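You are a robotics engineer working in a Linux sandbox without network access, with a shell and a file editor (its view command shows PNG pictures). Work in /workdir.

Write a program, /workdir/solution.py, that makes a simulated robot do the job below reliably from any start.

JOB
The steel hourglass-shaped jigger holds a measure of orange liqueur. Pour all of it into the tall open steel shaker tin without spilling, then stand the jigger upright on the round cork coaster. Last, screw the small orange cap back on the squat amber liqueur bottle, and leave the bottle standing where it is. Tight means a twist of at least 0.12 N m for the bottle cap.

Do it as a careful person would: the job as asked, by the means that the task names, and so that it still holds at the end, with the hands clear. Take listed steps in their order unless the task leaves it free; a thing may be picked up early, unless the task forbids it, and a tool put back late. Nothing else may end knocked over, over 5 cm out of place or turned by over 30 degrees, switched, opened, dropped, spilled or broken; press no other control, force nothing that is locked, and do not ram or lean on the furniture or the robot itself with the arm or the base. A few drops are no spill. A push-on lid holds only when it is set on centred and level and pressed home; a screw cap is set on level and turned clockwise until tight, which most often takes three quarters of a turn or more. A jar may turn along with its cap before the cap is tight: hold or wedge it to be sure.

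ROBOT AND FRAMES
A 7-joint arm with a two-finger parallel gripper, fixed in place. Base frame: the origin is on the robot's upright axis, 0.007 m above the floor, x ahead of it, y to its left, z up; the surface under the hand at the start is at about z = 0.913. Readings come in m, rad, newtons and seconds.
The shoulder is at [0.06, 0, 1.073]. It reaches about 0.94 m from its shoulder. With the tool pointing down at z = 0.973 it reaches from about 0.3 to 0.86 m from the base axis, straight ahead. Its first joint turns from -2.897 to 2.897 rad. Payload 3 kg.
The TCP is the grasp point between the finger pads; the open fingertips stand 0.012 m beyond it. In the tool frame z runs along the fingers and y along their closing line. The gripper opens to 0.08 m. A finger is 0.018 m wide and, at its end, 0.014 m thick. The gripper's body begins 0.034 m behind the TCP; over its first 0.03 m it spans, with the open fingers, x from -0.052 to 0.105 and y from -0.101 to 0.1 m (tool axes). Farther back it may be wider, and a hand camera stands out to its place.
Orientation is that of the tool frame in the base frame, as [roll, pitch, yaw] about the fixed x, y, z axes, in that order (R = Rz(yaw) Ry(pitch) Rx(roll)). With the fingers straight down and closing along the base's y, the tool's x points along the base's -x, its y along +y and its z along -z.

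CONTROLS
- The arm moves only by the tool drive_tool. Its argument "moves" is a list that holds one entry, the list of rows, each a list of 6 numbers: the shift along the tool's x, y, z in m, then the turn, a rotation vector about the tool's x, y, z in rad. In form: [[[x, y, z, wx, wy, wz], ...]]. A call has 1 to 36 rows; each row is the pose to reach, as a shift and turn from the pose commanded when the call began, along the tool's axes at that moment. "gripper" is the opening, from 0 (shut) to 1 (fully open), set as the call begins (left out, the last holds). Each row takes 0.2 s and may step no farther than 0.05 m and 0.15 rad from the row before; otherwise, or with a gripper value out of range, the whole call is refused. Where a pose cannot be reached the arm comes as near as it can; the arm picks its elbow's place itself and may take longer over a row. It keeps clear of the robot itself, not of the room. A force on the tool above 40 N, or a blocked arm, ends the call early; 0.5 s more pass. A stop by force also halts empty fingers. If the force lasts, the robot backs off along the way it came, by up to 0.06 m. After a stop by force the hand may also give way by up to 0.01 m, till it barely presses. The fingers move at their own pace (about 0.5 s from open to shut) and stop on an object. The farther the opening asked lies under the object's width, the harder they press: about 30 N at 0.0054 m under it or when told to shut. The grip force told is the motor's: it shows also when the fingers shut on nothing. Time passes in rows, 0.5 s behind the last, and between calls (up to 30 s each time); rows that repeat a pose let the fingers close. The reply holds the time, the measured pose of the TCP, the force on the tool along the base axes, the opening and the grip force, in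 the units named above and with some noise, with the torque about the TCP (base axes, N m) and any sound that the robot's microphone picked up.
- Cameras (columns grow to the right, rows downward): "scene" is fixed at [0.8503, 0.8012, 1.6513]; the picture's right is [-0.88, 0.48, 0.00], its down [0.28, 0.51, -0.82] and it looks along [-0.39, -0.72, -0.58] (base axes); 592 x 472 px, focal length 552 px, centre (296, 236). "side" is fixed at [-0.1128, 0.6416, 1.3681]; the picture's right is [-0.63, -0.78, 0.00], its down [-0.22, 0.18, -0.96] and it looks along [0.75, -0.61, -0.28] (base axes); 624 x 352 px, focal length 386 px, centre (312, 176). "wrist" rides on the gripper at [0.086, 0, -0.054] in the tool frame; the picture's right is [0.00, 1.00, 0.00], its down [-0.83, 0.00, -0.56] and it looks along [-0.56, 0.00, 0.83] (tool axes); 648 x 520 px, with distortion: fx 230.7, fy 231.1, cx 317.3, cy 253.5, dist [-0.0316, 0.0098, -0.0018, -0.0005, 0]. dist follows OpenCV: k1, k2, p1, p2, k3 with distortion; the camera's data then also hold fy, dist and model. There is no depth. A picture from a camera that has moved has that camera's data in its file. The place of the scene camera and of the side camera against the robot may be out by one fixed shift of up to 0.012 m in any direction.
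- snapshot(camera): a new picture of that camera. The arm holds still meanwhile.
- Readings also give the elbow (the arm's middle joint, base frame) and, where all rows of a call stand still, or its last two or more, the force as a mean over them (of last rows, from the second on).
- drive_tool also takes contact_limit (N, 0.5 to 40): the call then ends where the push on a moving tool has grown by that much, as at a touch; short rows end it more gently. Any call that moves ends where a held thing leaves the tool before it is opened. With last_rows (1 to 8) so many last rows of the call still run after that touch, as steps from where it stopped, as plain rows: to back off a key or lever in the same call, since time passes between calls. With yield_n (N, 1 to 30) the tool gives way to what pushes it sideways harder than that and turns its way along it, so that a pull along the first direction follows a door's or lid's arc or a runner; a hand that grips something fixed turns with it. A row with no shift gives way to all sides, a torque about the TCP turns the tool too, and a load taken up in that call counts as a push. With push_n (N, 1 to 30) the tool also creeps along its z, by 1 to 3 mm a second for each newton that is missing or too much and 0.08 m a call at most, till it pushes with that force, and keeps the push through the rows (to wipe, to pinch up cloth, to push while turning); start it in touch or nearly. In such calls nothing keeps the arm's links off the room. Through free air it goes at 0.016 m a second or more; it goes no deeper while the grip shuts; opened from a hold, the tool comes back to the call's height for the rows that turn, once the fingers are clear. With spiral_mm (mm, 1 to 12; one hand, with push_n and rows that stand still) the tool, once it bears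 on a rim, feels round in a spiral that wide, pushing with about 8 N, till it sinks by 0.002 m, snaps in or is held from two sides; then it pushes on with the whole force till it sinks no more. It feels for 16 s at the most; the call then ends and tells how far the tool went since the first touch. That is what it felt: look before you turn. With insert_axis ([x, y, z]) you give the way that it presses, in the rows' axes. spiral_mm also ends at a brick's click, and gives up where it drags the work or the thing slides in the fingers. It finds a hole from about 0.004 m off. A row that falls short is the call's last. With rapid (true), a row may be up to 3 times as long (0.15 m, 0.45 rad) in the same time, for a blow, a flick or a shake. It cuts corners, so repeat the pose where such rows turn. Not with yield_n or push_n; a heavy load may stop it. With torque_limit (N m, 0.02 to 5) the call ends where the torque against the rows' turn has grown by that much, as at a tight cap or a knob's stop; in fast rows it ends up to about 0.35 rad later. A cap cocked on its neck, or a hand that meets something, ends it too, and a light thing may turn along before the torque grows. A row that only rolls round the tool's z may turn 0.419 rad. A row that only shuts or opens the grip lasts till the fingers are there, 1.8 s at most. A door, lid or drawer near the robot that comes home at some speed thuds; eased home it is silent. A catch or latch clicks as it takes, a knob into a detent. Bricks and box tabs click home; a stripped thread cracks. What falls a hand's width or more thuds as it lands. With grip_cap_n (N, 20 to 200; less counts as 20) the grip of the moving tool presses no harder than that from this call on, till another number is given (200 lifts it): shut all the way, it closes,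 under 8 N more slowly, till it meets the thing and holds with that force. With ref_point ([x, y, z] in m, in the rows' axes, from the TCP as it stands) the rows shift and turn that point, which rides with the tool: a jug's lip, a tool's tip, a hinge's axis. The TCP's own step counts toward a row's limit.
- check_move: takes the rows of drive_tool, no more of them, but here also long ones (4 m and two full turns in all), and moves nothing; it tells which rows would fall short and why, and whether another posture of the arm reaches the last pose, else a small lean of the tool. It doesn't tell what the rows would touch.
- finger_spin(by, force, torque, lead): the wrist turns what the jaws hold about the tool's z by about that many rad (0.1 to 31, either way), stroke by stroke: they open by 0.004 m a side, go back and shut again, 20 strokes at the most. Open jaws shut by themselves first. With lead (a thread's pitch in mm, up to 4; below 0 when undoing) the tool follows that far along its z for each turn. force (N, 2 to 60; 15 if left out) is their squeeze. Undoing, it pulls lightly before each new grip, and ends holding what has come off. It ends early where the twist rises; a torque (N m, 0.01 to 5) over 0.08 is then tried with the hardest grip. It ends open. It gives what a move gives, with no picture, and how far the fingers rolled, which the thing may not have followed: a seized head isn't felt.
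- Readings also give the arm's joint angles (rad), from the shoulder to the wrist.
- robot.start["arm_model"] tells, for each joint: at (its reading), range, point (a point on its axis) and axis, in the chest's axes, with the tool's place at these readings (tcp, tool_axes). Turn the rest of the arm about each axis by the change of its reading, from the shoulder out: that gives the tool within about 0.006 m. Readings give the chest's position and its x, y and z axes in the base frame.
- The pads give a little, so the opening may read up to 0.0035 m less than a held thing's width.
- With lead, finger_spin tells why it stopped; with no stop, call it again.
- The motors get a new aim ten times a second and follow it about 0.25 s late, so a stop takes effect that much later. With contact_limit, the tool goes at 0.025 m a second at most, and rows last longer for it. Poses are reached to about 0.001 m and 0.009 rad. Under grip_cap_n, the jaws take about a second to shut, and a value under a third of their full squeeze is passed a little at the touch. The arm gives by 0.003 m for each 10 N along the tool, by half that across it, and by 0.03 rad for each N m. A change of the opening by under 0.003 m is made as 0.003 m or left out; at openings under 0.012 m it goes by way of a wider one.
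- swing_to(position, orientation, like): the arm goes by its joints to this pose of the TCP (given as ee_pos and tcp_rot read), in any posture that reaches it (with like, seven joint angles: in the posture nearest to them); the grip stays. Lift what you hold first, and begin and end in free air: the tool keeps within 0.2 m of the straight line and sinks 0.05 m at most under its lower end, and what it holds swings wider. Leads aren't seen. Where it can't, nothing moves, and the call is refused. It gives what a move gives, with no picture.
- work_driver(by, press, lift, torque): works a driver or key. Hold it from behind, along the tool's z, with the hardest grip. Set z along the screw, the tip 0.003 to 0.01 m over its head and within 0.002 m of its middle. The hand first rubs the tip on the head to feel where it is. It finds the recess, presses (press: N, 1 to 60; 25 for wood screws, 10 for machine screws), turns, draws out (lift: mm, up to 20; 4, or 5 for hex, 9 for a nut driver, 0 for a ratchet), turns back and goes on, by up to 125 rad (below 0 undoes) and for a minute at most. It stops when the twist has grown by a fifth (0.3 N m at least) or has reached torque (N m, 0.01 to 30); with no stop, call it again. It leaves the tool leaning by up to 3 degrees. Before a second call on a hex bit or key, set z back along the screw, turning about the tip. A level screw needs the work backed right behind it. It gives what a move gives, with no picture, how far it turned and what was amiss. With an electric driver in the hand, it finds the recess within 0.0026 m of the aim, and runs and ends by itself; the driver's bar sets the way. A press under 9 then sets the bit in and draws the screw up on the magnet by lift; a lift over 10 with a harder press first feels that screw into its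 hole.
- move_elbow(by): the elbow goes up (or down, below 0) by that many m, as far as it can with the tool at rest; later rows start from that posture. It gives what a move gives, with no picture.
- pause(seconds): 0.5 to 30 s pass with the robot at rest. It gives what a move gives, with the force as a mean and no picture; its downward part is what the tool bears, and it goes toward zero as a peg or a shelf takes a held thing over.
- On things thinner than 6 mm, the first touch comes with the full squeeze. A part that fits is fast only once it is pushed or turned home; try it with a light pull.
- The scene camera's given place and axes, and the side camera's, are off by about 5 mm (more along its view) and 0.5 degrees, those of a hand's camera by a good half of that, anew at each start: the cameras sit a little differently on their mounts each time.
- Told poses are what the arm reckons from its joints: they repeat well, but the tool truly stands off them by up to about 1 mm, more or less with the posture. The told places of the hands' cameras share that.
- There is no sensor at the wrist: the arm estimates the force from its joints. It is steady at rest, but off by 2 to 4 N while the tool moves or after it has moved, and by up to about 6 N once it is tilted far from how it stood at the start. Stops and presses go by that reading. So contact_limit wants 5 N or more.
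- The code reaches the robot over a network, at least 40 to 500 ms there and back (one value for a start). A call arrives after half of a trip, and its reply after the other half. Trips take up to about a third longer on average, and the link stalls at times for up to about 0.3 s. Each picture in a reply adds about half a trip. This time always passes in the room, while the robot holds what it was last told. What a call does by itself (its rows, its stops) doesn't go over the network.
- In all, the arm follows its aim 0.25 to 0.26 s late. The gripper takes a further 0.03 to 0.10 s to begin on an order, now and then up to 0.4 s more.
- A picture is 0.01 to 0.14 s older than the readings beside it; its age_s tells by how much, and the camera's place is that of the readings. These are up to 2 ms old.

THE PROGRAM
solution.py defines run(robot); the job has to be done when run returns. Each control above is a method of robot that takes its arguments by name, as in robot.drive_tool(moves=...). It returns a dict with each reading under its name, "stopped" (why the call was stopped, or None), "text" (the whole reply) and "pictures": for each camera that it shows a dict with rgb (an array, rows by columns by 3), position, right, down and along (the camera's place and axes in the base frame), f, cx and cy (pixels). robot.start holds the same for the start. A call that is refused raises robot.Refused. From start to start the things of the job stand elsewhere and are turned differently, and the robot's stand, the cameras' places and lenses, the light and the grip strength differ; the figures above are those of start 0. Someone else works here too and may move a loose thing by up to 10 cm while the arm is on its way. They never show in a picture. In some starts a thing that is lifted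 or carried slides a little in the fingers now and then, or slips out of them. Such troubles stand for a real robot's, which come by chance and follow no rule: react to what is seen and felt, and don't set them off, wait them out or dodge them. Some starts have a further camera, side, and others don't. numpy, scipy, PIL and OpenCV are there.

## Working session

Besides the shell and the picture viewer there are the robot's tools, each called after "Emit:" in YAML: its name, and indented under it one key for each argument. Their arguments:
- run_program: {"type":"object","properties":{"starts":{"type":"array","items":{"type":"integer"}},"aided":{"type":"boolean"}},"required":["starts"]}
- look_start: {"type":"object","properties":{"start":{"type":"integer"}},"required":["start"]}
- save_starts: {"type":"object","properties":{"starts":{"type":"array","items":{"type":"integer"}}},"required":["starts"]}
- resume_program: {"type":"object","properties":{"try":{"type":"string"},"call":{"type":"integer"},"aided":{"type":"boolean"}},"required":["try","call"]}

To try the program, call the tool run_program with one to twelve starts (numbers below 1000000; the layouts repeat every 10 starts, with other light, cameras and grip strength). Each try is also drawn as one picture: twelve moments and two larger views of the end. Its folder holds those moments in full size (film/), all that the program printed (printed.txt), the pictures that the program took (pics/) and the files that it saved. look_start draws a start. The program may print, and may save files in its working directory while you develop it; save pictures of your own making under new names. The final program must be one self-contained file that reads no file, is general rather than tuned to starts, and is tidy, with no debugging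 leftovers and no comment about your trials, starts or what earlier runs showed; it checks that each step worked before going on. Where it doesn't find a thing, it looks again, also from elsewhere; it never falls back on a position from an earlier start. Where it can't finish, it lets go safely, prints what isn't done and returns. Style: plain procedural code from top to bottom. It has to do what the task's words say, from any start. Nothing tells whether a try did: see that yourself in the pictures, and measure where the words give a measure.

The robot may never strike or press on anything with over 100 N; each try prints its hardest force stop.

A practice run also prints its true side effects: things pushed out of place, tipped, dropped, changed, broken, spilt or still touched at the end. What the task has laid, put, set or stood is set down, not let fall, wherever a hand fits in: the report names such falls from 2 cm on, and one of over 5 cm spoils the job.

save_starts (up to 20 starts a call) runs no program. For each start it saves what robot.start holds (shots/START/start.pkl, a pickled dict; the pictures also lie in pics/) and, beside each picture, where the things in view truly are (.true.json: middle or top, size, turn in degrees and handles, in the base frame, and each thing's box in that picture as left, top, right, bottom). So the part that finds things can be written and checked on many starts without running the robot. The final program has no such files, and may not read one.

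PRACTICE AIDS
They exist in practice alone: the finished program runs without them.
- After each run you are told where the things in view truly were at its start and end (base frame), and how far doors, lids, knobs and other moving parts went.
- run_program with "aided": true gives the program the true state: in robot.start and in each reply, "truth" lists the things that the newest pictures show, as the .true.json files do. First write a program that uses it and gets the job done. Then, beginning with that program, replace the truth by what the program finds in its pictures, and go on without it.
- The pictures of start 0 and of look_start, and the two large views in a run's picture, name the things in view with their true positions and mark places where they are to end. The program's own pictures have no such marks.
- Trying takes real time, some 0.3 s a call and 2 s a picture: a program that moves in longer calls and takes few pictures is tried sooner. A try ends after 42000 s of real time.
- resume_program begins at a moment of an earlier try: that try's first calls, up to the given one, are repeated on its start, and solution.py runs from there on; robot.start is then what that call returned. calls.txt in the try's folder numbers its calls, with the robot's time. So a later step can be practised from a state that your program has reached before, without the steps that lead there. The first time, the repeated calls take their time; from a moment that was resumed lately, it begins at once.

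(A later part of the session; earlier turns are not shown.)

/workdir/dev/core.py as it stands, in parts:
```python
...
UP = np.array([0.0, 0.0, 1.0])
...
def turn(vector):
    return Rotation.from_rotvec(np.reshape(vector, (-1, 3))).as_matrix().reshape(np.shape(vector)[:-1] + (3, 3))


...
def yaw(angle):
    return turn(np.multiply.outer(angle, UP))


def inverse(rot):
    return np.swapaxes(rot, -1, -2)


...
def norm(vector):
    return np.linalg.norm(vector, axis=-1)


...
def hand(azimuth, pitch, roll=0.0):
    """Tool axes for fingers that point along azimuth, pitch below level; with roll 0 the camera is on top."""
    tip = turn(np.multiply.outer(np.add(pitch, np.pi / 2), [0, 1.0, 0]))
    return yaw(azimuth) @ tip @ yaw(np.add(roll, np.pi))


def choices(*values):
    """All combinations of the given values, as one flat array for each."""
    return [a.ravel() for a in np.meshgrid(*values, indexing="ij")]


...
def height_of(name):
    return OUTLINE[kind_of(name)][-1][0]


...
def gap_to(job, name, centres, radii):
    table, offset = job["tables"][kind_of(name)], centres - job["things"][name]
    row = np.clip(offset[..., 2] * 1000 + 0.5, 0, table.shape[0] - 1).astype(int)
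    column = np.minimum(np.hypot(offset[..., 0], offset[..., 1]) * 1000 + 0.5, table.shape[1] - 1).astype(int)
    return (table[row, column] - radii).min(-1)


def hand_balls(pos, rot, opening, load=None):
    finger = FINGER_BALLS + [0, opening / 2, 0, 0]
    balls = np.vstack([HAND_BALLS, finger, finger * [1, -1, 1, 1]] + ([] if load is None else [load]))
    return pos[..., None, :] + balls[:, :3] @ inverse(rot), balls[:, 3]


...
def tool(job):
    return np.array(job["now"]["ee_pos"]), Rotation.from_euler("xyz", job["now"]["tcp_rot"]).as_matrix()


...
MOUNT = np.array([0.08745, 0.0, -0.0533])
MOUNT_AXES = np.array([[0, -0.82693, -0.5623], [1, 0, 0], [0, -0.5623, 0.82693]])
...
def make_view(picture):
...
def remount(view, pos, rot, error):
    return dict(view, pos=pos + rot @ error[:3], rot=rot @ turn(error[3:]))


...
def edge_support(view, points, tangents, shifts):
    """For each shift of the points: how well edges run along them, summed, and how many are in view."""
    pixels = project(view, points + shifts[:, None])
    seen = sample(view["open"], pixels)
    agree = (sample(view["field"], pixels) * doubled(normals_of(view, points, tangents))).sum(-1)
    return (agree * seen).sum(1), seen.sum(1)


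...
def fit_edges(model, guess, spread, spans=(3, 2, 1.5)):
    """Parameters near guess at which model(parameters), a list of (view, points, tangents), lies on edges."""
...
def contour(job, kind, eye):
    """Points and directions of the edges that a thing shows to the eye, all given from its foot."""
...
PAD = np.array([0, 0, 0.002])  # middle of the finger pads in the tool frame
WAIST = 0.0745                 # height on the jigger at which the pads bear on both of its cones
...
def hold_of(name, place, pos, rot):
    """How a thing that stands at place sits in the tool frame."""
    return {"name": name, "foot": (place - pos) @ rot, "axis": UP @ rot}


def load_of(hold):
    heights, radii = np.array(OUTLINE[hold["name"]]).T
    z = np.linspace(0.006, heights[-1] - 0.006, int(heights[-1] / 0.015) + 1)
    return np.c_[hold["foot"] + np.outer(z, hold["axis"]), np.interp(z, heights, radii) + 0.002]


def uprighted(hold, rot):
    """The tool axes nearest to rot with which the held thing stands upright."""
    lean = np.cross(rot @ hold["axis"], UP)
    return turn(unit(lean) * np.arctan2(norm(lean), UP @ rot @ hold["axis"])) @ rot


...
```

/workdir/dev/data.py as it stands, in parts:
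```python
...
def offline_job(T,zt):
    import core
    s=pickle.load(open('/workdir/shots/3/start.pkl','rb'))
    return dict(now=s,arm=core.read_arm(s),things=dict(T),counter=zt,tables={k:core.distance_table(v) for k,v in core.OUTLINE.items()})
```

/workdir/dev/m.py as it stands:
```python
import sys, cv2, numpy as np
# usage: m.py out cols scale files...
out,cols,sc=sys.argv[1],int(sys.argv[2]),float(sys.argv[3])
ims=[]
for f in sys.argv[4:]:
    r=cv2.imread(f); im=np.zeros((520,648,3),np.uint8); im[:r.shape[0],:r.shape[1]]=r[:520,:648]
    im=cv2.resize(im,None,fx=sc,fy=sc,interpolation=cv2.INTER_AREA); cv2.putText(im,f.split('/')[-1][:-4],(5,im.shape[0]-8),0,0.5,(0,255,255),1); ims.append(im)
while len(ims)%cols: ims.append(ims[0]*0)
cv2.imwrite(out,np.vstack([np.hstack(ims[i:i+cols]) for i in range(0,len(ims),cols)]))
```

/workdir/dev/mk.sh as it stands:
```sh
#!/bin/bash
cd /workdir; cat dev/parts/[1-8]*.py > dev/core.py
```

View /workdir/runs/008_start38/film.png

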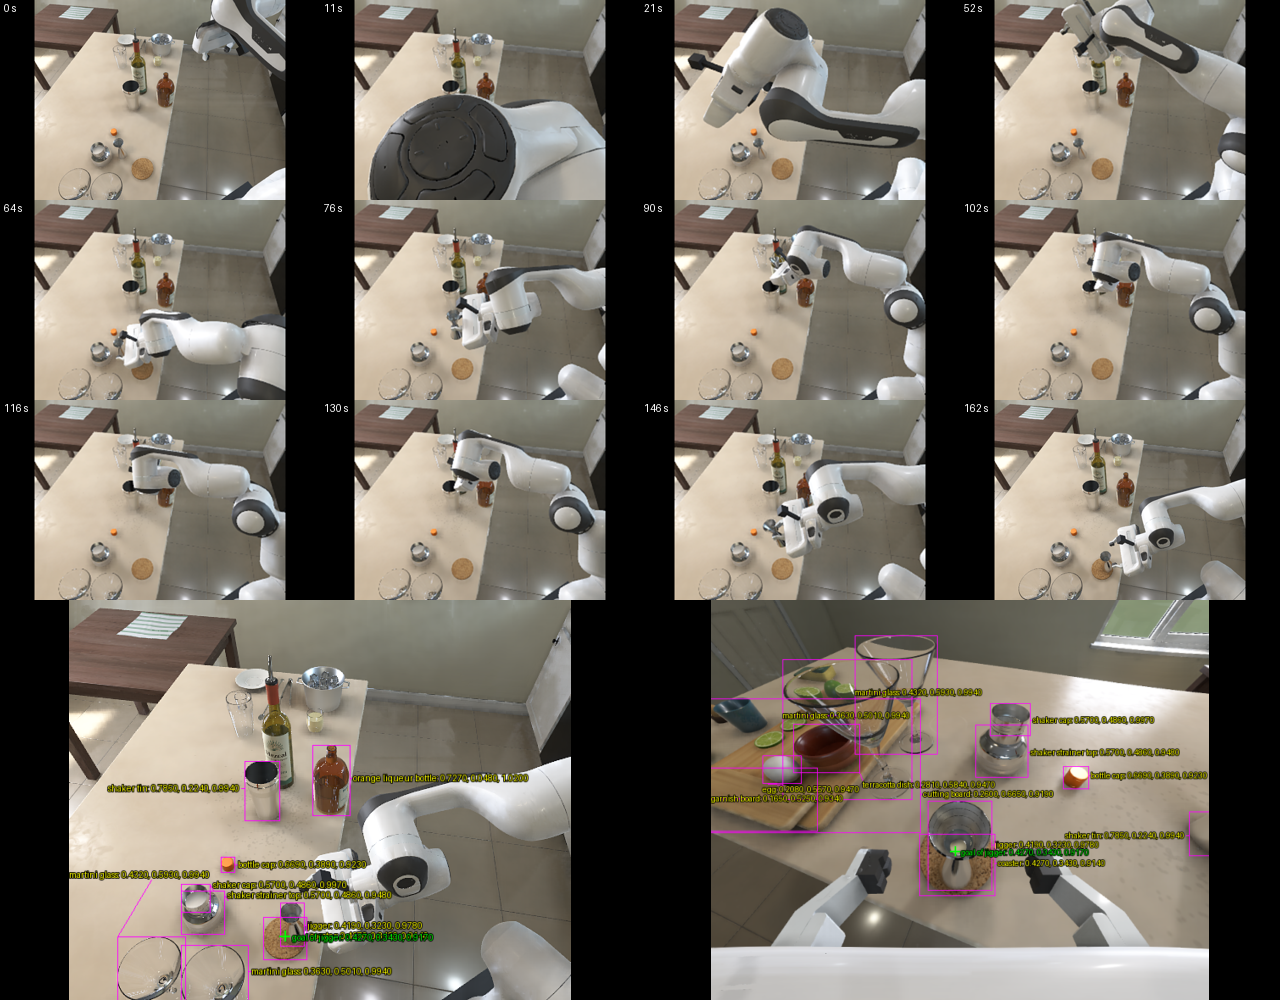

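```bash
cd /workdir && ls runs/008_start38 && grep -v find runs/008_start38/notes.txt | cut -c1-420 | grep -v -e '^joint' -e '^elbow' -e '^chest' -e '^tcp' ; python dev/m.py dev/z.png 5 0.5 $(ls runs/008_start38/pics/*wrist.png | tail -24)
```

```text
calls.txt
film
film.png
log.pkl
notes.txt
pics
printed.txt
solution.py
19 t=25 things {'coaster': array([0.4266, 0.3429, 0.9119]), 'tin': array([0.7861, 0.2232, 0.9119]), 'bottle': array([0.7265, 0.048 , 0.9119]), 'mezcal': array([0.8804, 0.1326, 0.9119]), 'cap': array([0.6685, 0.3901, 0.9115]), 'strainer': array([0.5703, 0.4865, 0.9115]), 'martini': array([0.3637, 0.5002, 0.9116]), 'martini 2': array([0.4338, 0.5922, 0.9117]), 'jigger': array([0.5352, 0.398 , 0.9114])} 0.91187640844184
26 t=60 jig [0.5368 0.3981 0.9112] (np.float64(0.2547642728526088), np.float64(0.8723988246917724), np.float64(159.0)) {'name': 'jigger', 'centre': [0.536, 0.398, 0.972], 'size': [0.046, 0.046, 0.122], 'yaw': -47.0, 'tilt': 0, 'foot_top_z': [0.911, 1.033]}
28 t=64 jig [0.5361 0.3969 0.909 ] (np.float64(0.6768832594275324), np.float64(0.7821764850616455), np.float64(74.5))
29 t=66 at [ 0.0003  0.0004 -0.0001]
30 t=68 time_s: 67.6
ee_pos: [0.5355, 0.3957, 0.9841]
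contact_force: [0.2, -2.0, 2.4]
mean force: [0.2, -2.17, 2.49]
ft_torque: [0.14, 0.07, 0.0]
opening: 0.0187
grasp_force: 28.8
33 t=71 time_s: 70.6
ee_pos: [0.5352, 0.3948, 1.0238]
contact_force: [0.7, -3.2, -0.9]
ft_torque: [0.49, -0.08, 0.0]
opening: 0.0187
grasp_force: 29.0
33 t=71 pour 2.4437316838865435 1.6718936528866393
38 t=86 tin [0.7863 0.2215 0.9117] [ 0.0002 -0.0018 -0.0001] (np.float64(0.7687633035391864), np.float64(0.9503413633866743), np.float64(32.01171875)) {'name': 'shaker tin', 'centre': [0.785, 0.224, 0.994], 'size': [0.087, 0.087, 0.166], 'yaw': 128.0, 'tilt': 0, 'foot_top_z': [0.911, 1.077]}
80 t=138 set 0.20821472646850764 1.6203624506325998
86 t=151 time_s: 151.4
ee_pos: [0.4258, 0.3413, 0.9968]
contact_force: [-1.4, -3.8, -1.0]
ft_torque: [0.3, -0.02, -0.07]
opening: 0.0179
grasp_force: 29.1
87 t=151 STOPPED stopped in row 7: the force on the tool changed by as much as was asked; the commanded pose now lies on the row's line, as far along as the tool got
87 t=154 [0.0002 0.0003 0.0014] time_s: 153.7
ee_pos: [0.4262, 0.342, 0.9944]
contact_force: [-1.3, -4.5, 2.5]
ft_torque: [0.08, -0.05, -0.09]
opening: 0.0179
grasp_force: 29.9
stopped in row 7: the force on the tool changed by as much as was asked; the commanded pose now lies on the row's line, as far along as the tool got
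```

View /workdir/dev/z.png

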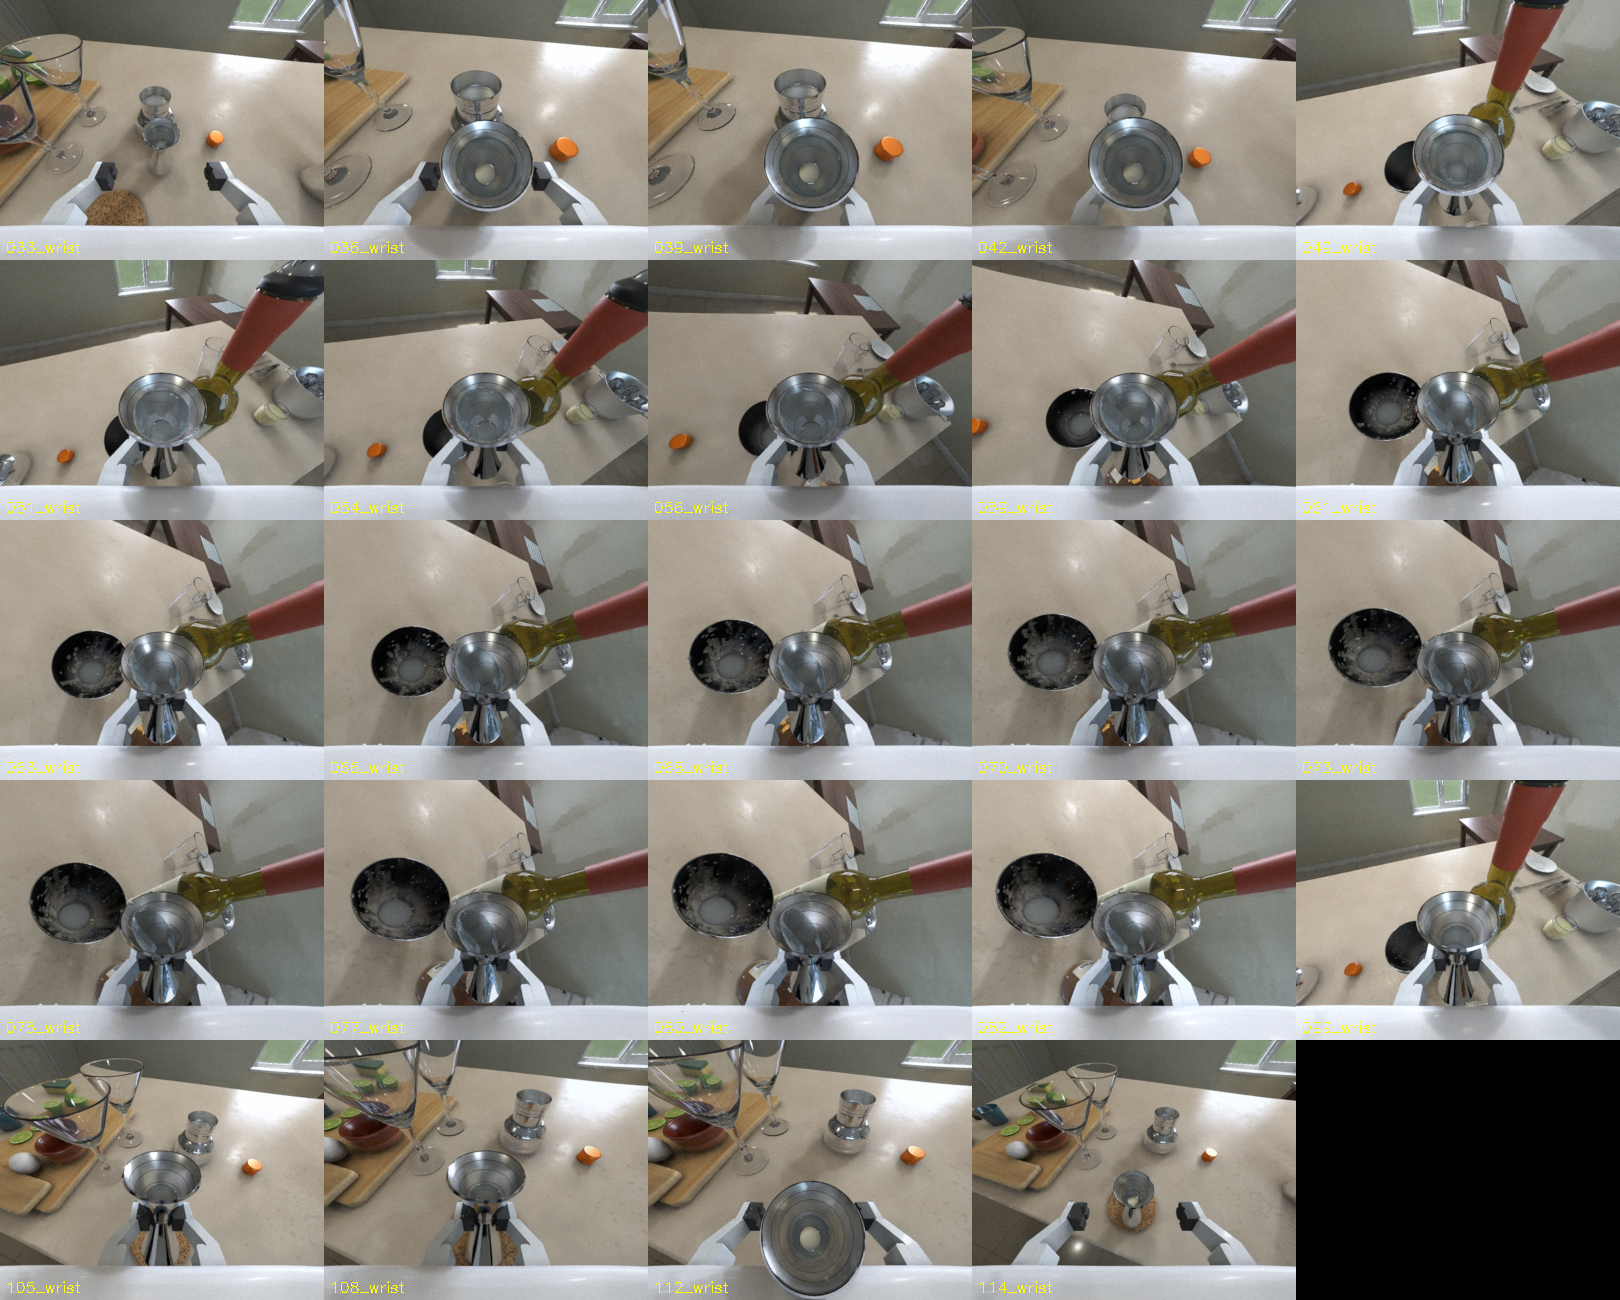

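```bash
cd /workdir && cat >> dev/parts/70_look.py <<'E'


def held_contour(job, hold, view):
    """The edges that a held thing shows to the hand camera, in the tool frame."""
    frame = inverse(uprighted(hold, np.eye(3)))
    points, tangents = contour(job, hold["name"], (view["pos"] - hold["foot"]) @ frame)
    return points @ frame.T + hold["foot"], tangents @ frame.T


def slid(hold, change):
    """A hold shifted by the first three numbers and turned about the pads by the last three."""
    rot = turn(change[3:])
    return dict(hold, foot=PAD + change[:3] + rot @ (hold["foot"] - PAD), axis=rot @ hold["axis"])


def measure_hold(job, picture):
    """How the held thing sits in the fingers by a picture, and how well its edges match there."""
    view, hold = remount(picture, MOUNT, MOUNT_AXES, job["mount"]), job["hold"]
    shifts = np.stack(choices(np.linspace(-0.006, 0.006, 25), [-0.0004, 0, 0.0004], np.linspace(-0.006, 0.006, 25)), 1)
    trials = []
    for angle in np.linspace(-0.4, 0.4, 21):
        agree, seen = edge_support(view, *held_contour(job, slid(hold, np.r_[0, 0, 0, 0, angle, 0]), view), shifts)
        merit = agree / (seen + 20) - 10 * norm(shifts) - 0.1 * abs(angle)
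        trials.append((merit.max(), np.r_[shifts[np.argmax(merit)], 0, angle, 0]))
    hold = slid(hold, max(trials, key=lambda trial: trial[0])[1])
    points, tangents = held_contour(job, hold, view)
    change = fit_edges(lambda c: [(view, PAD + c[:3] + (points - PAD) @ turn(c[3:]).T, tangents)],
                       np.zeros(6), np.array([0.001, 0.0005, 0.001, 0.005, 0.05, 0.005]))
    hold = slid(hold, change)
    agree, seen = edge_support(view, *held_contour(job, hold, view), np.zeros((1, 3)))
    return hold, agree[0] / (seen[0] + 5)
E
dev/mk.sh; cat > dev/t_hold.py <<'E'
from data import *
from core import *
LOG,NOTES=pickle.load(open(sys.argv[1]+'/log.pkl','rb'))
ims=[]
for i,(n,k,r,st) in enumerate(LOG):
    if st and st['hold']:
        t=time.time(); v=make_view(r['pictures']['wrist']); h,m=measure_hold(st,v)
        hz=(PAD-h['foot'])@h['axis']; w=h['foot']+(0.0775 if h['name']=='jigger' else 0.0118)*h['axis']
        p,R=tool(st); tr=[t for t in r.get('truth',[]) if t['name']==('jigger' if h['name']=='jigger' else 'bottle cap')]
        c=p+R@(h['foot']+height_of(h['name'])/2*h['axis'])
        print(i,st['now']['time_s'],st['now']['opening'],f"m {m:.2f} pitch {np.arctan2(-h['axis'][2],h['axis'][0]):.3f} side {h['axis'][1]:.3f} waist {(w*1e3).round(1)} tilt {np.degrees(np.arccos((R@h['axis'])[2])):.1f}",(tr[0]['tilt'],((c-tr[0]['centre'])*1e3).round(1)) if tr else '',f'{time.time()-t:.2f}s')
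E
export OMP_NUM_THREADS=1 OPENBLAS_NUM_THREADS=1; python dev/t_hold.py runs/008_start38; cd runs/008_start38/pics; python - <<'E'
import cv2,numpy as np
ims=[cv2.resize(cv2.imread(f'{n:03d}_wrist.png')[190:470,180:460],None,fx=1.45,fy=1.45,interpolation=cv2.INTER_CUBIC) for n in(39,51,56,59,61,63,66,68,70,75,82,99)]
cv2.imwrite('/workdir/dev/z.png',np.vstack([np.hstack(ims[i:i+4]) for i in(0,4,8)]))
E
```

```text
31 67.6 0.0187 m 0.69 pitch 0.345 side 0.001 waist [1.8 0.6 1.6] tilt 0.3 (0, array([ 1. ,  0.2, -3.4])) 0.45s
33 70.6 0.0187 m 0.70 pitch 0.346 side 0.009 waist [ 2.5 -0.   1.3] tilt 0.3 (0, array([ 1.1,  0.7, -2.9])) 0.44s
38 85.5 0.0187 m 0.55 pitch 0.251 side 0.009 waist [ 2.4 -0.4  0.9] tilt 5.7 (5, array([-0.7, -0.7, -4. ])) 0.42s
40 88.0 0.0183 m 0.50 pitch 0.199 side -0.007 waist [2.5 0.3 1.3] tilt 8.7 (8, array([-0.2, -1.8, -3.7])) 0.42s
42 90.4 0.0183 m 0.45 pitch 0.192 side 0.005 waist [3.  0.1 1.9] tilt 13.7 (13, array([ 0.1, -1.7, -3.5])) 0.41s
44 93.0 0.0183 m 0.50 pitch 0.187 side 0.001 waist [3.  0.1 1.8] tilt 21.2 (20, array([ 0.1, -1.2, -2.7])) 0.39s
46 95.8 0.0183 m 0.43 pitch 0.188 side 0.001 waist [ 3.  -0.2  2.1] tilt 30.9 (30, array([ 0. , -1.6, -3.5])) 0.38s
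48 98.7 0.0183 m 0.47 pitch 0.117 side 0.005 waist [2.8 0.1 3.2] tilt 42.8 (42, array([ 0.4, -2. , -3.5])) 0.38s
50 100.4 0.0183 m 0.43 pitch 0.118 side 0.002 waist [1.7 0.2 3.2] tilt 43.3 (42, array([ 0.1, -2.9, -4. ])) 0.40s
52 102.3 0.0183 m 0.44 pitch 0.117 side 0.001 waist [1.8 0.3 3.1] tilt 45.0 (44, array([-0.6, -3.2, -3.3])) 0.40s
54 104.5 0.0183 m 0.47 pitch 0.111 side -0.002 waist [2.5 0.  3.4] tilt 47.7 (46, array([ 0.5, -3.1, -3.7])) 0.43s
56 106.7 0.0183 m 0.42 pitch 0.115 side 0.001 waist [2.9 0.2 3.1] tilt 49.2 (48, array([ 0.6, -2.6, -2.5])) 0.41s
58 108.9 0.0183 m 0.44 pitch 0.111 side 0.000 waist [ 1.5 -0.1  3.8] tilt 51.1 (50, array([-0.3, -3.7, -3.8])) 0.41s
60 111.4 0.0183 m 0.47 pitch 0.119 side 0.005 waist [1.7 0.1 3.1] tilt 52.4 (51, array([ 0.2, -3.3, -3.7])) 0.40s
62 113.8 0.0183 m 0.46 pitch 0.119 side 0.003 waist [1.7 0.2 3.1] tilt 53.8 (53, array([-0.4, -3.7, -4. ])) 0.38s
64 116.0 0.0183 m 0.46 pitch 0.120 side 0.004 waist [1.8 0.1 3.1] tilt 54.9 (54, array([-0. , -4.2, -3.6])) 0.40s
66 119.2 0.0183 m 0.46 pitch 0.121 side 0.001 waist [1.8 0.2 3.1] tilt 55.0 (54, array([ 0.1, -4.2, -3.1])) 0.41s
80 137.9 0.0183 m 0.54 pitch 0.089 side 0.012 waist [ 2.  -0.5  3.8] tilt 14.9 (13, array([ 0.2, -0.3, -4. ])) 0.44s
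85 148.8 0.0179 m 0.45 pitch 0.076 side 0.002 waist [ 2.7 -0.2  4.8] tilt 15.4 (17, array([ 0.3,  1.4, -1.9])) 0.45s
88 153.7 0.0179 m 0.59 pitch 0.066 side -0.002 waist [1.7 0.1 4.8] tilt 16.5 (17, array([ 0.5,  0.3, -3.6])) 0.44s
91 157.8 0.08 m 0.77 pitch 0.716 side 0.002 waist [1.1 0.4 0.6] tilt 20.7 (4, array([ 8. , 20.2,  0.7])) 0.42s
93 161.0 0.08 m 0.10 pitch 0.420 side 0.003 waist [ 3.2 -0.8  1.4] tilt 4.1 (0, array([-12.6, -27.8,  60. ])) 0.41s
```

View /workdir/dev/z.png

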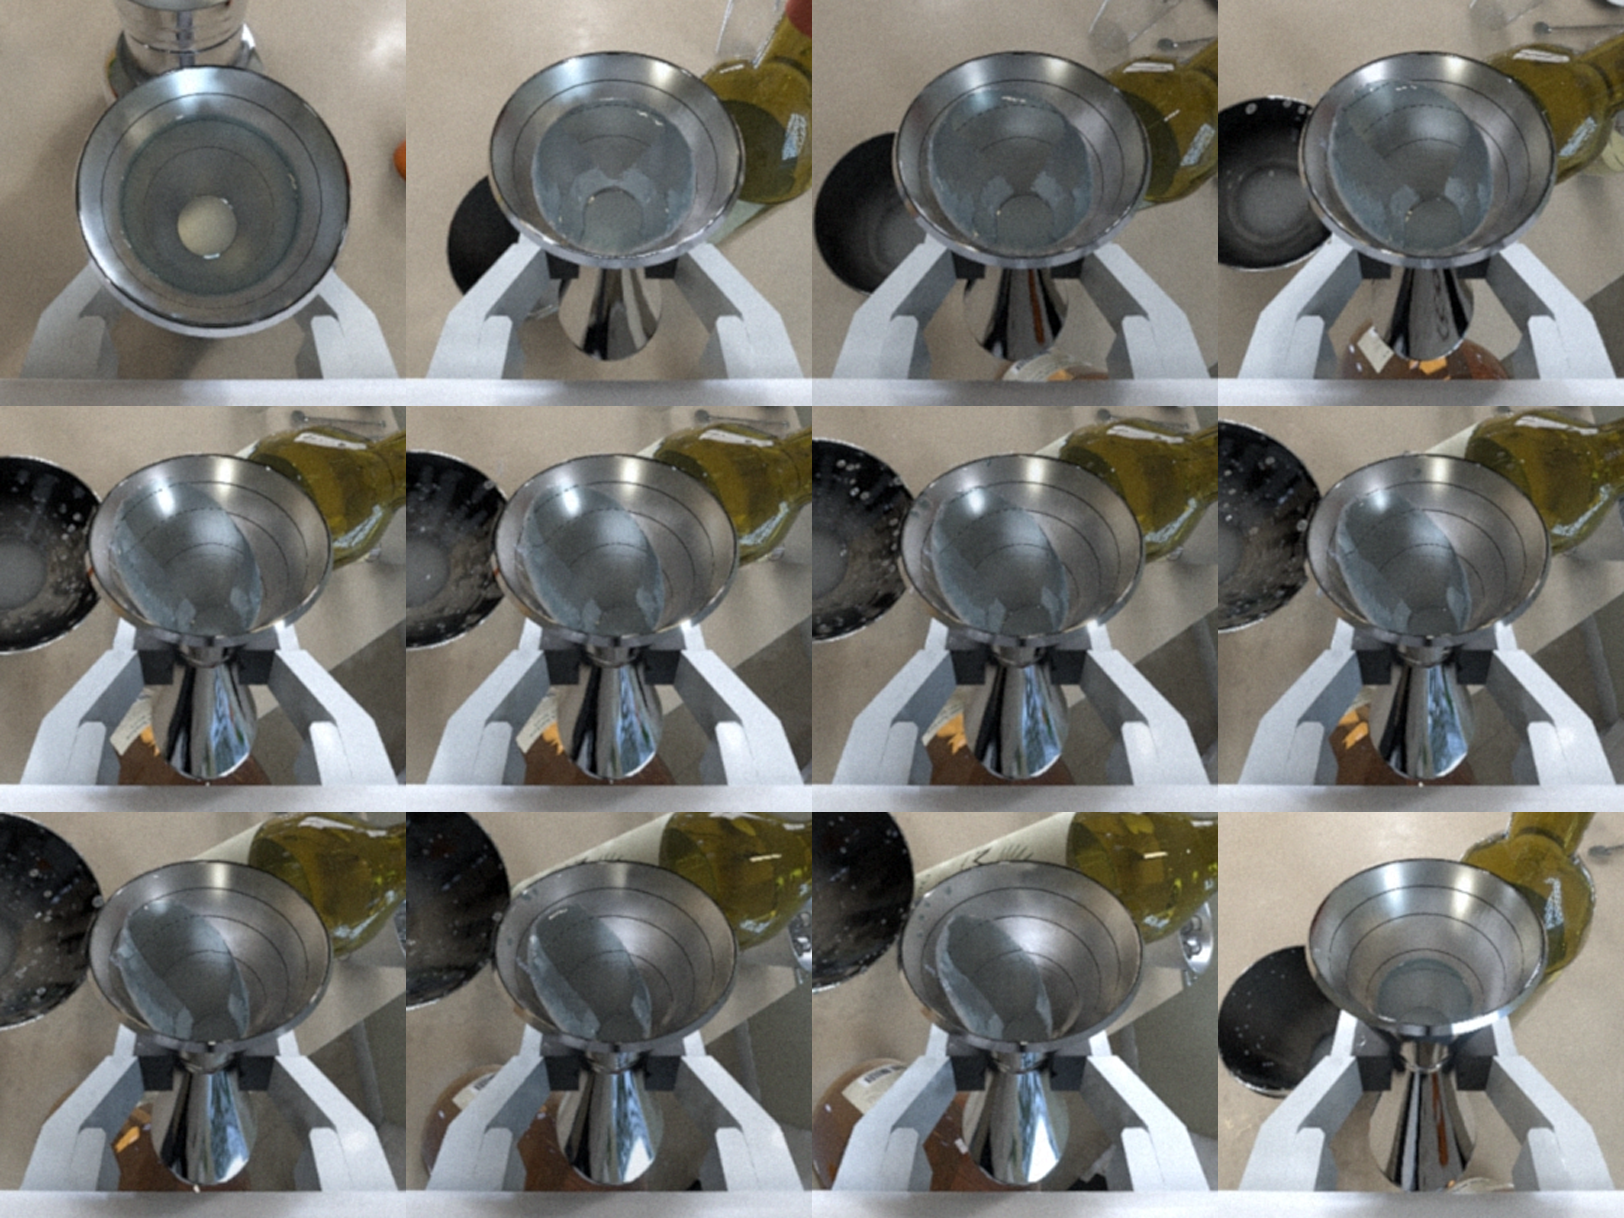

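```bash
cd /workdir && cat > dev/calls.py <<'E'
from data import *
LOG,NOTES=pickle.load(open(sys.argv[1]+'/log.pkl','rb'))
a,b=int(sys.argv[2]),int(sys.argv[3])
for i,(n,k,r,st) in list(enumerate(LOG))[a:b]:
    if n=='snapshot' or 'ee_pos' not in r: continue
    o={x:(np.round(y,3).tolist() if not isinstance(y,str) else y) for x,y in k.items() if x not in('moves','like','position','orientation')}
    m=k.get('moves'); extra=[l for l in r['text'].split('\n') if l.split(':')[0] not in('time_s','ee_pos','tcp_rot','contact_force','mean force','ft_torque','opening','grasp_force','joint angles','elbow','chest position','chest axes')]
    print(i,n[:5],r['time_s'],(len(m[0]),np.round(m[0][-1],3).tolist()) if m else '',o or '',r['ee_pos'],'F',r['contact_force'],'T',r['ft_torque'],r['opening'],r['grasp_force'],np.round(r['joint angles'],2).tolist() if len(sys.argv)>4 else '',' | '.join(extra)[:260])
E
python dev/calls.py runs/008_start38 34 68 q
```

```text
34 drive 76.0 (18, [0.164, -0.038, -0.157, -0.0, -0.0, -0.002])  [0.4576, 0.3312, 1.2313] F [0.8, -3.9, 0.8] T [0.19, -0.05, -0.04] 0.0187 28.5 [1.96, -0.85, -0.86, 2.3, 1.82, -0.38, 0.75] joints allow a turn about the tool's z of: [2.269, -4.538]
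35 drive 79.7 (15, [-0.007, 0.19, -0.012, -0.056, 0.001, 0.026])  [0.6205, 0.2325, 1.231] F [0.4, -2.9, 1.6] T [0.08, 0.16, 0.0] 0.0187 29.0 [2.19, -1.03, -1.25, 1.7, 2.4, -0.57, -0.26] joints allow a turn about the tool's z of: [2.618, -3.316]
36 drive 83.5 (15, [-0.002, 0.189, -0.001, -0.506, -0.009, 0.186])  [0.7827, 0.1351, 1.2307] F [-0.9, -2.7, -0.9] T [0.27, 0.1, -0.09] 0.0187 29.5 [2.42, -0.75, -1.73, 1.34, 2.23, -0.43, 0.17] joints allow a turn about the tool's z of: [2.269, -4.014]
37 drive 85.5 (6, [-0.056, -0.0, 0.02, -0.001, 0.002, 0.002])  [0.7825, 0.1349, 1.1716] F [0.8, -2.4, -0.6] T [0.26, 0.01, 0.04] 0.0187 29.1 [2.39, -0.66, -1.86, 1.52, 2.24, -0.23, 0.27] joints allow a turn about the tool's z of: [2.269, -4.712]
39 drive 88.0 (7, [0.015, -0.027, 0.011, -0.001, 0.002, 0.002])  [0.7839, 0.1659, 1.1819] F [0.8, -0.4, -0.8] T [0.46, -0.16, -0.11] 0.0183 28.9 [2.5, -0.62, -1.94, 1.48, 2.24, -0.23, 0.34] joints allow a turn about the tool's z of: [2.269, -4.712]
41 drive 90.4 (6, [-0.001, -0.006, 0.003, -0.035, -0.059, -0.098])  [0.7839, 0.172, 1.1797] F [1.4, -2.3, -1.5] T [0.15, -0.17, 0.08] 0.0183 29.0 [2.6, -0.6, -2.01, 1.44, 2.19, -0.3, 0.33] joints allow a turn about the tool's z of: [2.269, -4.363]
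43 drive 93.0 (7, [-0.004, -0.005, 0.004, -0.041, -0.071, -0.118])  [0.783, 0.1766, 1.174] F [-0.3, -2.6, -1.7] T [0.38, -0.03, 0.06] 0.0183 29.0 [2.69, -0.59, -2.07, 1.41, 2.11, -0.39, 0.32] joints allow a turn about the tool's z of: [2.269, -4.189]
45 drive 95.8 (8, [-0.005, 0.005, -0.0, -0.052, -0.092, -0.14])  [0.784, 0.1703, 1.1706] F [0.0, -2.3, -0.8] T [0.23, -0.01, 0.06] 0.0183 28.4 [2.76, -0.65, -2.08, 1.33, 2.02, -0.54, 0.23] joints allow a turn about the tool's z of: [1.92, -3.84]
47 drive 98.7 (8, [-0.013, -0.001, 0.005, -0.056, -0.082, -0.143])  [0.7824, 0.1644, 1.1566] F [1.9, -2.7, -1.7] T [0.15, 0.05, 0.0] 0.0183 28.7 [2.87, -0.61, -2.22, 1.34, 1.98, -0.57, 0.2] joints allow a turn about the tool's z of: [0.0, 0.0]
49 drive 100.4 (8, [-0.008, -0.003, 0.006, -0.048, -0.093, -0.143])  [0.7812, 0.1634, 1.1556] F [-0.6, -3.6, -1.0] T [0.45, 0.05, 0.13] 0.0183 29.2 [2.87, -0.6, -2.23, 1.36, 1.97, -0.56, 0.21] out of reach, approached as far as the arm can: row 3 (row 3: joint 1, 6 at its end (1 is at the shoulder); short by 0.003 m and 0.052 rad) | joints allow a turn about the tool's z of: [1.745, -3.84]
51 drive 102.3 (13, [-0.015, -0.007, 0.012, -0.092, -0.178, -0.277])  [0.7804, 0.1616, 1.1529] F [1.4, -2.6, -0.7] T [0.43, 0.07, 0.17] 0.0183 29.1 [2.87, -0.58, -2.24, 1.39, 1.94, -0.56, 0.22] out of reach, approached as far as the arm can: row 4 (row 4: joint 1, 6 at its end (1 is at the shoulder); short by 0.003 m and 0.052 rad) | joints allow a turn about the tool's z of: [1.745, -3.84]
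53 drive 104.5 (18, [-0.019, -0.012, 0.017, -0.132, -0.26, -0.388])  [0.7781, 0.1595, 1.1478] F [1.7, -2.4, 0.8] T [0.24, 0.17, 0.26] 0.0183 29.1 [2.88, -0.57, -2.26, 1.43, 1.87, -0.56, 0.27] out of reach, approached as far as the arm can: row 5 (row 5: joint 1, 6 at its end (1 is at the shoulder); short by 0.003 m and 0.07 rad) | joints allow a turn about the tool's z of: [1.745, -3.84]
55 drive 106.7 (22, [-0.019, -0.018, 0.023, -0.16, -0.329, -0.496])  [0.7771, 0.1573, 1.1452] F [-0.8, -3.1, -0.1] T [0.33, -0.17, 0.15] 0.0183 29.5 [2.88, -0.56, -2.26, 1.46, 1.83, -0.56, 0.29] out of reach, approached as far as the arm can: row 5 (row 5: joint 1, 6 at its end (1 is at the shoulder); short by 0.003 m and 0.052 rad) | joints allow a turn about the tool's z of: [1.745, -3.84]
57 drive 108.9 (26, [-0.011, -0.017, 0.021, -0.194, -0.408, -0.607])  [0.7751, 0.1553, 1.1429] F [2.2, -0.5, 0.1] T [0.1, 0.14, -0.01] 0.0183 29.6 [2.88, -0.56, -2.26, 1.48, 1.8, -0.56, 0.3] out of reach, approached as far as the arm can: row 5 (row 5: joint 1, 6 at its end (1 is at the shoulder); short by 0.003 m and 0.035 rad) | joints allow a turn about the tool's z of: [1.745, -3.84]
59 drive 111.4 (31, [0.001, -0.014, 0.018, -0.231, -0.487, -0.722])  [0.7738, 0.154, 1.1411] F [1.1, -1.4, 1.2] T [0.27, 0.26, -0.11] 0.0183 29.3 [2.88, -0.55, -2.26, 1.5, 1.78, -0.57, 0.29] out of reach, approached as far as the arm can: row 6 (row 6: joint 1, 6 at its end (1 is at the shoulder); short by 0.004 m and 0.052 rad) | joints allow a turn about the tool's z of: [1.745, -4.014]
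61 drive 113.8 (35, [0.013, -0.012, 0.015, -0.267, -0.565, -0.835])  [0.7719, 0.1519, 1.1395] F [0.3, -2.1, 1.6] T [0.1, 0.27, -0.03] 0.0183 28.9 [2.88, -0.53, -2.28, 1.54, 1.74, -0.55, 0.33] out of reach, approached as far as the arm can: row 6 (row 6: joint 1, 6 at its end (1 is at the shoulder); short by 0.004 m and 0.052 rad) | joints allow a turn about the tool's z of: [1.745, -4.014]
63 drive 116.0 (21, [0.012, -0.005, 0.006, -0.147, -0.324, -0.478])  [0.7711, 0.1505, 1.1386] F [-0.1, -1.7, -0.8] T [0.07, -0.17, 0.02] 0.0183 29.4 [2.87, -0.52, -2.28, 1.56, 1.71, -0.55, 0.34] out of reach, approached as far as the arm can: row 5 (row 5: joint 1, 6 at its end (1 is at the shoulder); short by 0.004 m and 0.07 rad) | joints allow a turn about the tool's z of: [1.745, -4.014]
65 pause 119.2  {'seconds': 2} [0.7711, 0.1506, 1.139] F [-0.1, -1.8, -0.6] T [0.08, -0.16, 0.02] 0.0183 28.8 [2.87, -0.52, -2.28, 1.56, 1.71, -0.55, 0.34] 
67 drive 121.1 (15, [0.018, -0.01, 0.016, -0.235, -0.562, -0.789])  [0.7705, 0.1492, 1.1384] F [2.0, -2.9, -0.9] T [0.32, 0.09, 0.06] 0.0183 29.5 [2.88, -0.53, -2.28, 1.56, 1.69, -0.57, 0.34] out of reach, approached as far as the arm can: row 3 (row 3: joint 1, 6 at its end (1 is at the shoulder); short by 0.004 m and 0.087 rad) | joints allow a turn about the tool's z of: [1.745, -4.014]
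```

```bash
cd /workdir/runs/008_start38/pics; python - <<'E'
import cv2,numpy as np
ims=[cv2.resize((255*(cv2.imread(f'{n:03d}_wrist.png')[190:400,60:300]/255)**0.6).astype(np.uint8),None,fx=2.2,fy=2.2,interpolation=cv2.INTER_CUBIC) for n in(56,59,61,63,66,70)]
cv2.imwrite('/workdir/dev/z.png',np.vstack([np.hstack(ims[i:i+3]) for i in(0,3)]))
E
cd /workdir; python dev/calls.py runs/008_start38 18 27 q
```

```text
18 swing 25.3   [0.6555, 0.0661, 1.42] F [-0.7, -1.2, -0.3] T [0.13, -0.12, -0.22] 0.08 0.0 [0.13, -0.16, -0.02, 1.61, 0.0, 1.02, -3.14] 
20 swing 46.5   [0.6739, 0.1402, 1.4118] F [1.9, -1.5, 0.2] T [0.17, -0.01, -0.11] 0.08 0.1 [0.28, -0.09, -0.11, 1.57, 0.32, 0.97, -1.89] 
21 swing 49.2   [0.683, 0.2177, 1.4122] F [0.6, -2.5, 0.5] T [0.27, -0.14, 0.14] 0.08 0.1 [0.3, -0.01, -0.06, 1.52, 0.59, 0.93, -0.59] 
22 swing 51.9   [0.6799, 0.2937, 1.4125] F [-2.6, -2.4, -0.8] T [0.46, -0.16, -0.21] 0.08 0.0 [0.93, 0.04, -0.61, 1.52, 0.86, 0.85, 0.68] 
23 swing 54.5   [0.6621, 0.3659, 1.4121] F [-0.9, -1.7, 1.9] T [0.06, -0.13, -0.17] 0.08 0.0 [1.27, 0.09, -0.86, 1.54, 1.14, 0.74, 1.94] 
24 drive 58.1 (14, [-0.291, -0.054, -0.02, 0.0, 0.001, -0.003])  [0.5598, 0.2845, 1.1454] F [-0.3, -3.6, 1.9] T [0.04, 0.09, -0.22] 0.08 0.0 [1.48, -0.36, -0.94, 2.34, 1.66, 0.37, 1.0] joints allow a turn about the tool's z of: [1.047, -4.538]
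25 drive 60.4 (8, [-0.082, -0.073, 0.066, 0.0, -0.001, -0.002])  [0.5103, 0.3487, 1.0463] F [0.5, -2.1, 1.2] T [-0.06, 0.04, -0.27] 0.08 0.1 [1.53, -0.1, -0.92, 2.4, 2.22, 0.54, 0.58] joints allow a turn about the tool's z of: [2.618, -4.189]
```

View /workdir/dev/z.png

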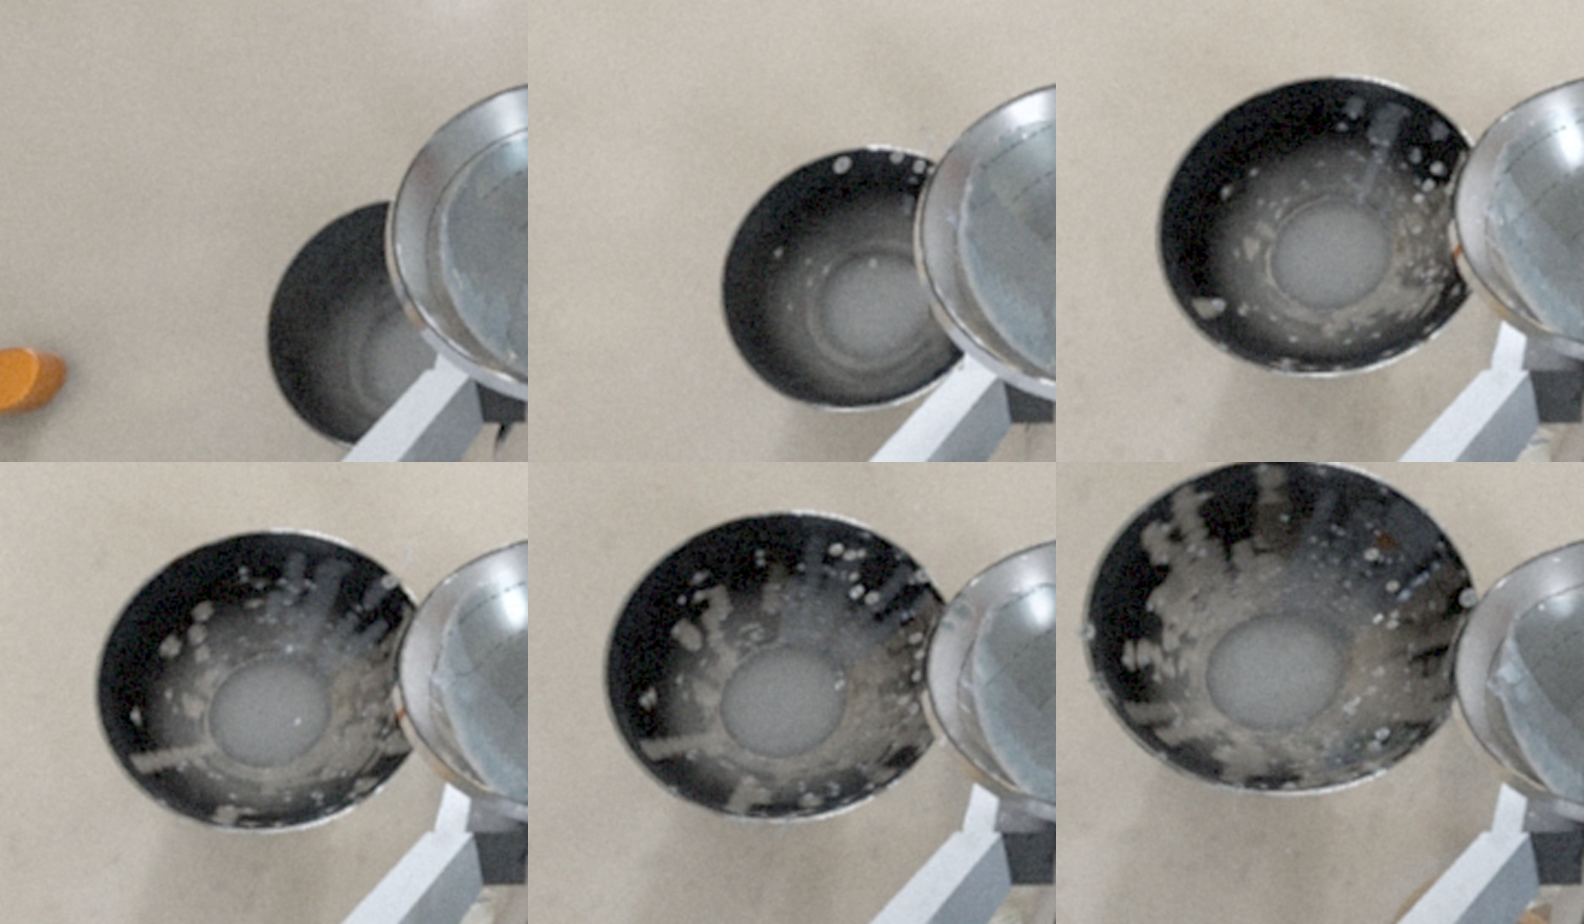

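```bash
cd /workdir && cat > dev/t_lip.py <<'E'
from data import *
from core import *
job=offline_job({'tin':np.zeros(3)},0)
short,aside,h=choices(np.arange(0,0.04,0.002),np.arange(-0.024,0.025,0.004),np.arange(0.004,0.14,0.003))
risk=(0.004+0.15*np.sqrt(2*h/9.8))/np.maximum(1e-4,0.0425-np.hypot(short-0.1*np.sqrt(2*h/9.8),aside))
for pitch in(0.1,0.5):
  R0=hand(0.,pitch); hold=hold_of('jigger',np.zeros(3),WAIST*UP-R0@PAD,R0); print('pitch',pitch)
  for phi in(0,30,45,60,75,90,120):
    out=[]
    for t in np.radians([15,25,35,45,60,80,110]):
        R=turn(np.array([0,t,0]))@yaw(-np.radians(phi))@R0
        lip=R@(hold['foot']+.1217*hold['axis'])+.0228*np.array([np.cos(t),0,-np.sin(t)])
        pos=np.c_[-short,aside,h+.166]-lip
        c,r=hand_balls(pos,R,.019,load_of(hold)); g=gap_to(job,'tin',c,r); i=np.argmin(risk+100*(g<0.004))
        out.append(f"{short[i]*1e3:2.0f},{aside[i]*1e3:3.0f},{h[i]*1e3:3.0f}:{1/risk[i]:.1f}")
    print(f'{phi:4}','  '.join(out))
E
export OMP_NUM_THREADS=1 OPENBLAS_NUM_THREADS=1; python dev/t_lip.py
```

```text
pitch 0.1
   0 24,  0, 40:1.6  12,  0, 55:2.1  10,  0, 34:2.5   8,  0, 28:2.7   6,  0, 16:3.4   4,  0,  7:4.4   2,  0,  4:5.0
  30 16,  0,115:1.6  12,  0, 55:2.1  10,  0, 46:2.3  10,  0, 34:2.5   8,  0, 19:3.1   4,  0,  7:4.4   2,  0,  4:5.0
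  45 16,  0,115:1.6  12,  0, 55:2.1  10,  0, 49:2.2  10,  0, 40:2.4  12,  0, 13:3.0   6,  0,  7:4.2   2,  0,  4:5.0
  60 16,  0,115:1.6  12,  0, 55:2.1  10,  0, 49:2.2  10,  0, 43:2.3  12,  4, 13:2.9   8,  4,  7:3.8   2,  0,  4:5.0
  75 16,  0,115:1.6  12,  0, 55:2.1  10,  0, 52:2.2  10,  0, 46:2.3  14,  0, 13:2.9  10,  0,  7:3.8   2,  0,  4:5.0
  90 16,  0,115:1.6  14,  0, 88:1.7  14,  0, 97:1.7  20, 12, 19:1.8  14, 12, 13:2.4  12,  0,  7:3.5   2,  0,  4:5.0
 120 16,  0,115:1.6  14,  0,103:1.6  14,  0,112:1.6  16,  0,127:1.5  16,  0,136:1.4  16,  0,130:1.5  12,  8,  4:3.7
pitch 0.5
   0 24,  0, 40:1.6  12,  0, 55:2.1  10,  0, 34:2.5   8,  0, 28:2.7   6,  0, 16:3.4   4,  0,  7:4.4   2,  0,  4:5.0
  30 16,  0,115:1.6  12,  0, 55:2.1  10,  0, 46:2.3  10,  0, 34:2.5   8,  0, 16:3.2   4,  0,  7:4.4   2,  0,  4:5.0
  45 16,  0,115:1.6  12,  0, 55:2.1  10,  0, 49:2.2  10,  0, 40:2.4  12,  0, 13:3.0   6,  0,  7:4.2   2,  0,  4:5.0
  60 16,  0,115:1.6  12,  0, 55:2.1  10,  0, 49:2.2  10,  0, 43:2.3  14,  4, 13:2.8   8,  4,  7:3.8   2,  0,  4:5.0
  75 16,  0,115:1.6  12,  0, 55:2.1  10,  0, 52:2.2  10,  0, 52:2.2   8,  4, 31:2.4  12,  8,  7:3.2   2,  8,  4:4.2
  90 16,  0,115:1.6  12,  0, 67:2.0  12,  0, 79:1.8  14,  0, 88:1.7  14,  0, 91:1.7  16, 16,  7:2.3   6, 16,  4:3.2
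 120 16,  0,115:1.6  12,  0, 79:1.8  14,  0, 88:1.7  14,  0, 94:1.7  16,  0,112:1.6  16,  0,124:1.5  16,  0,118:1.5
```

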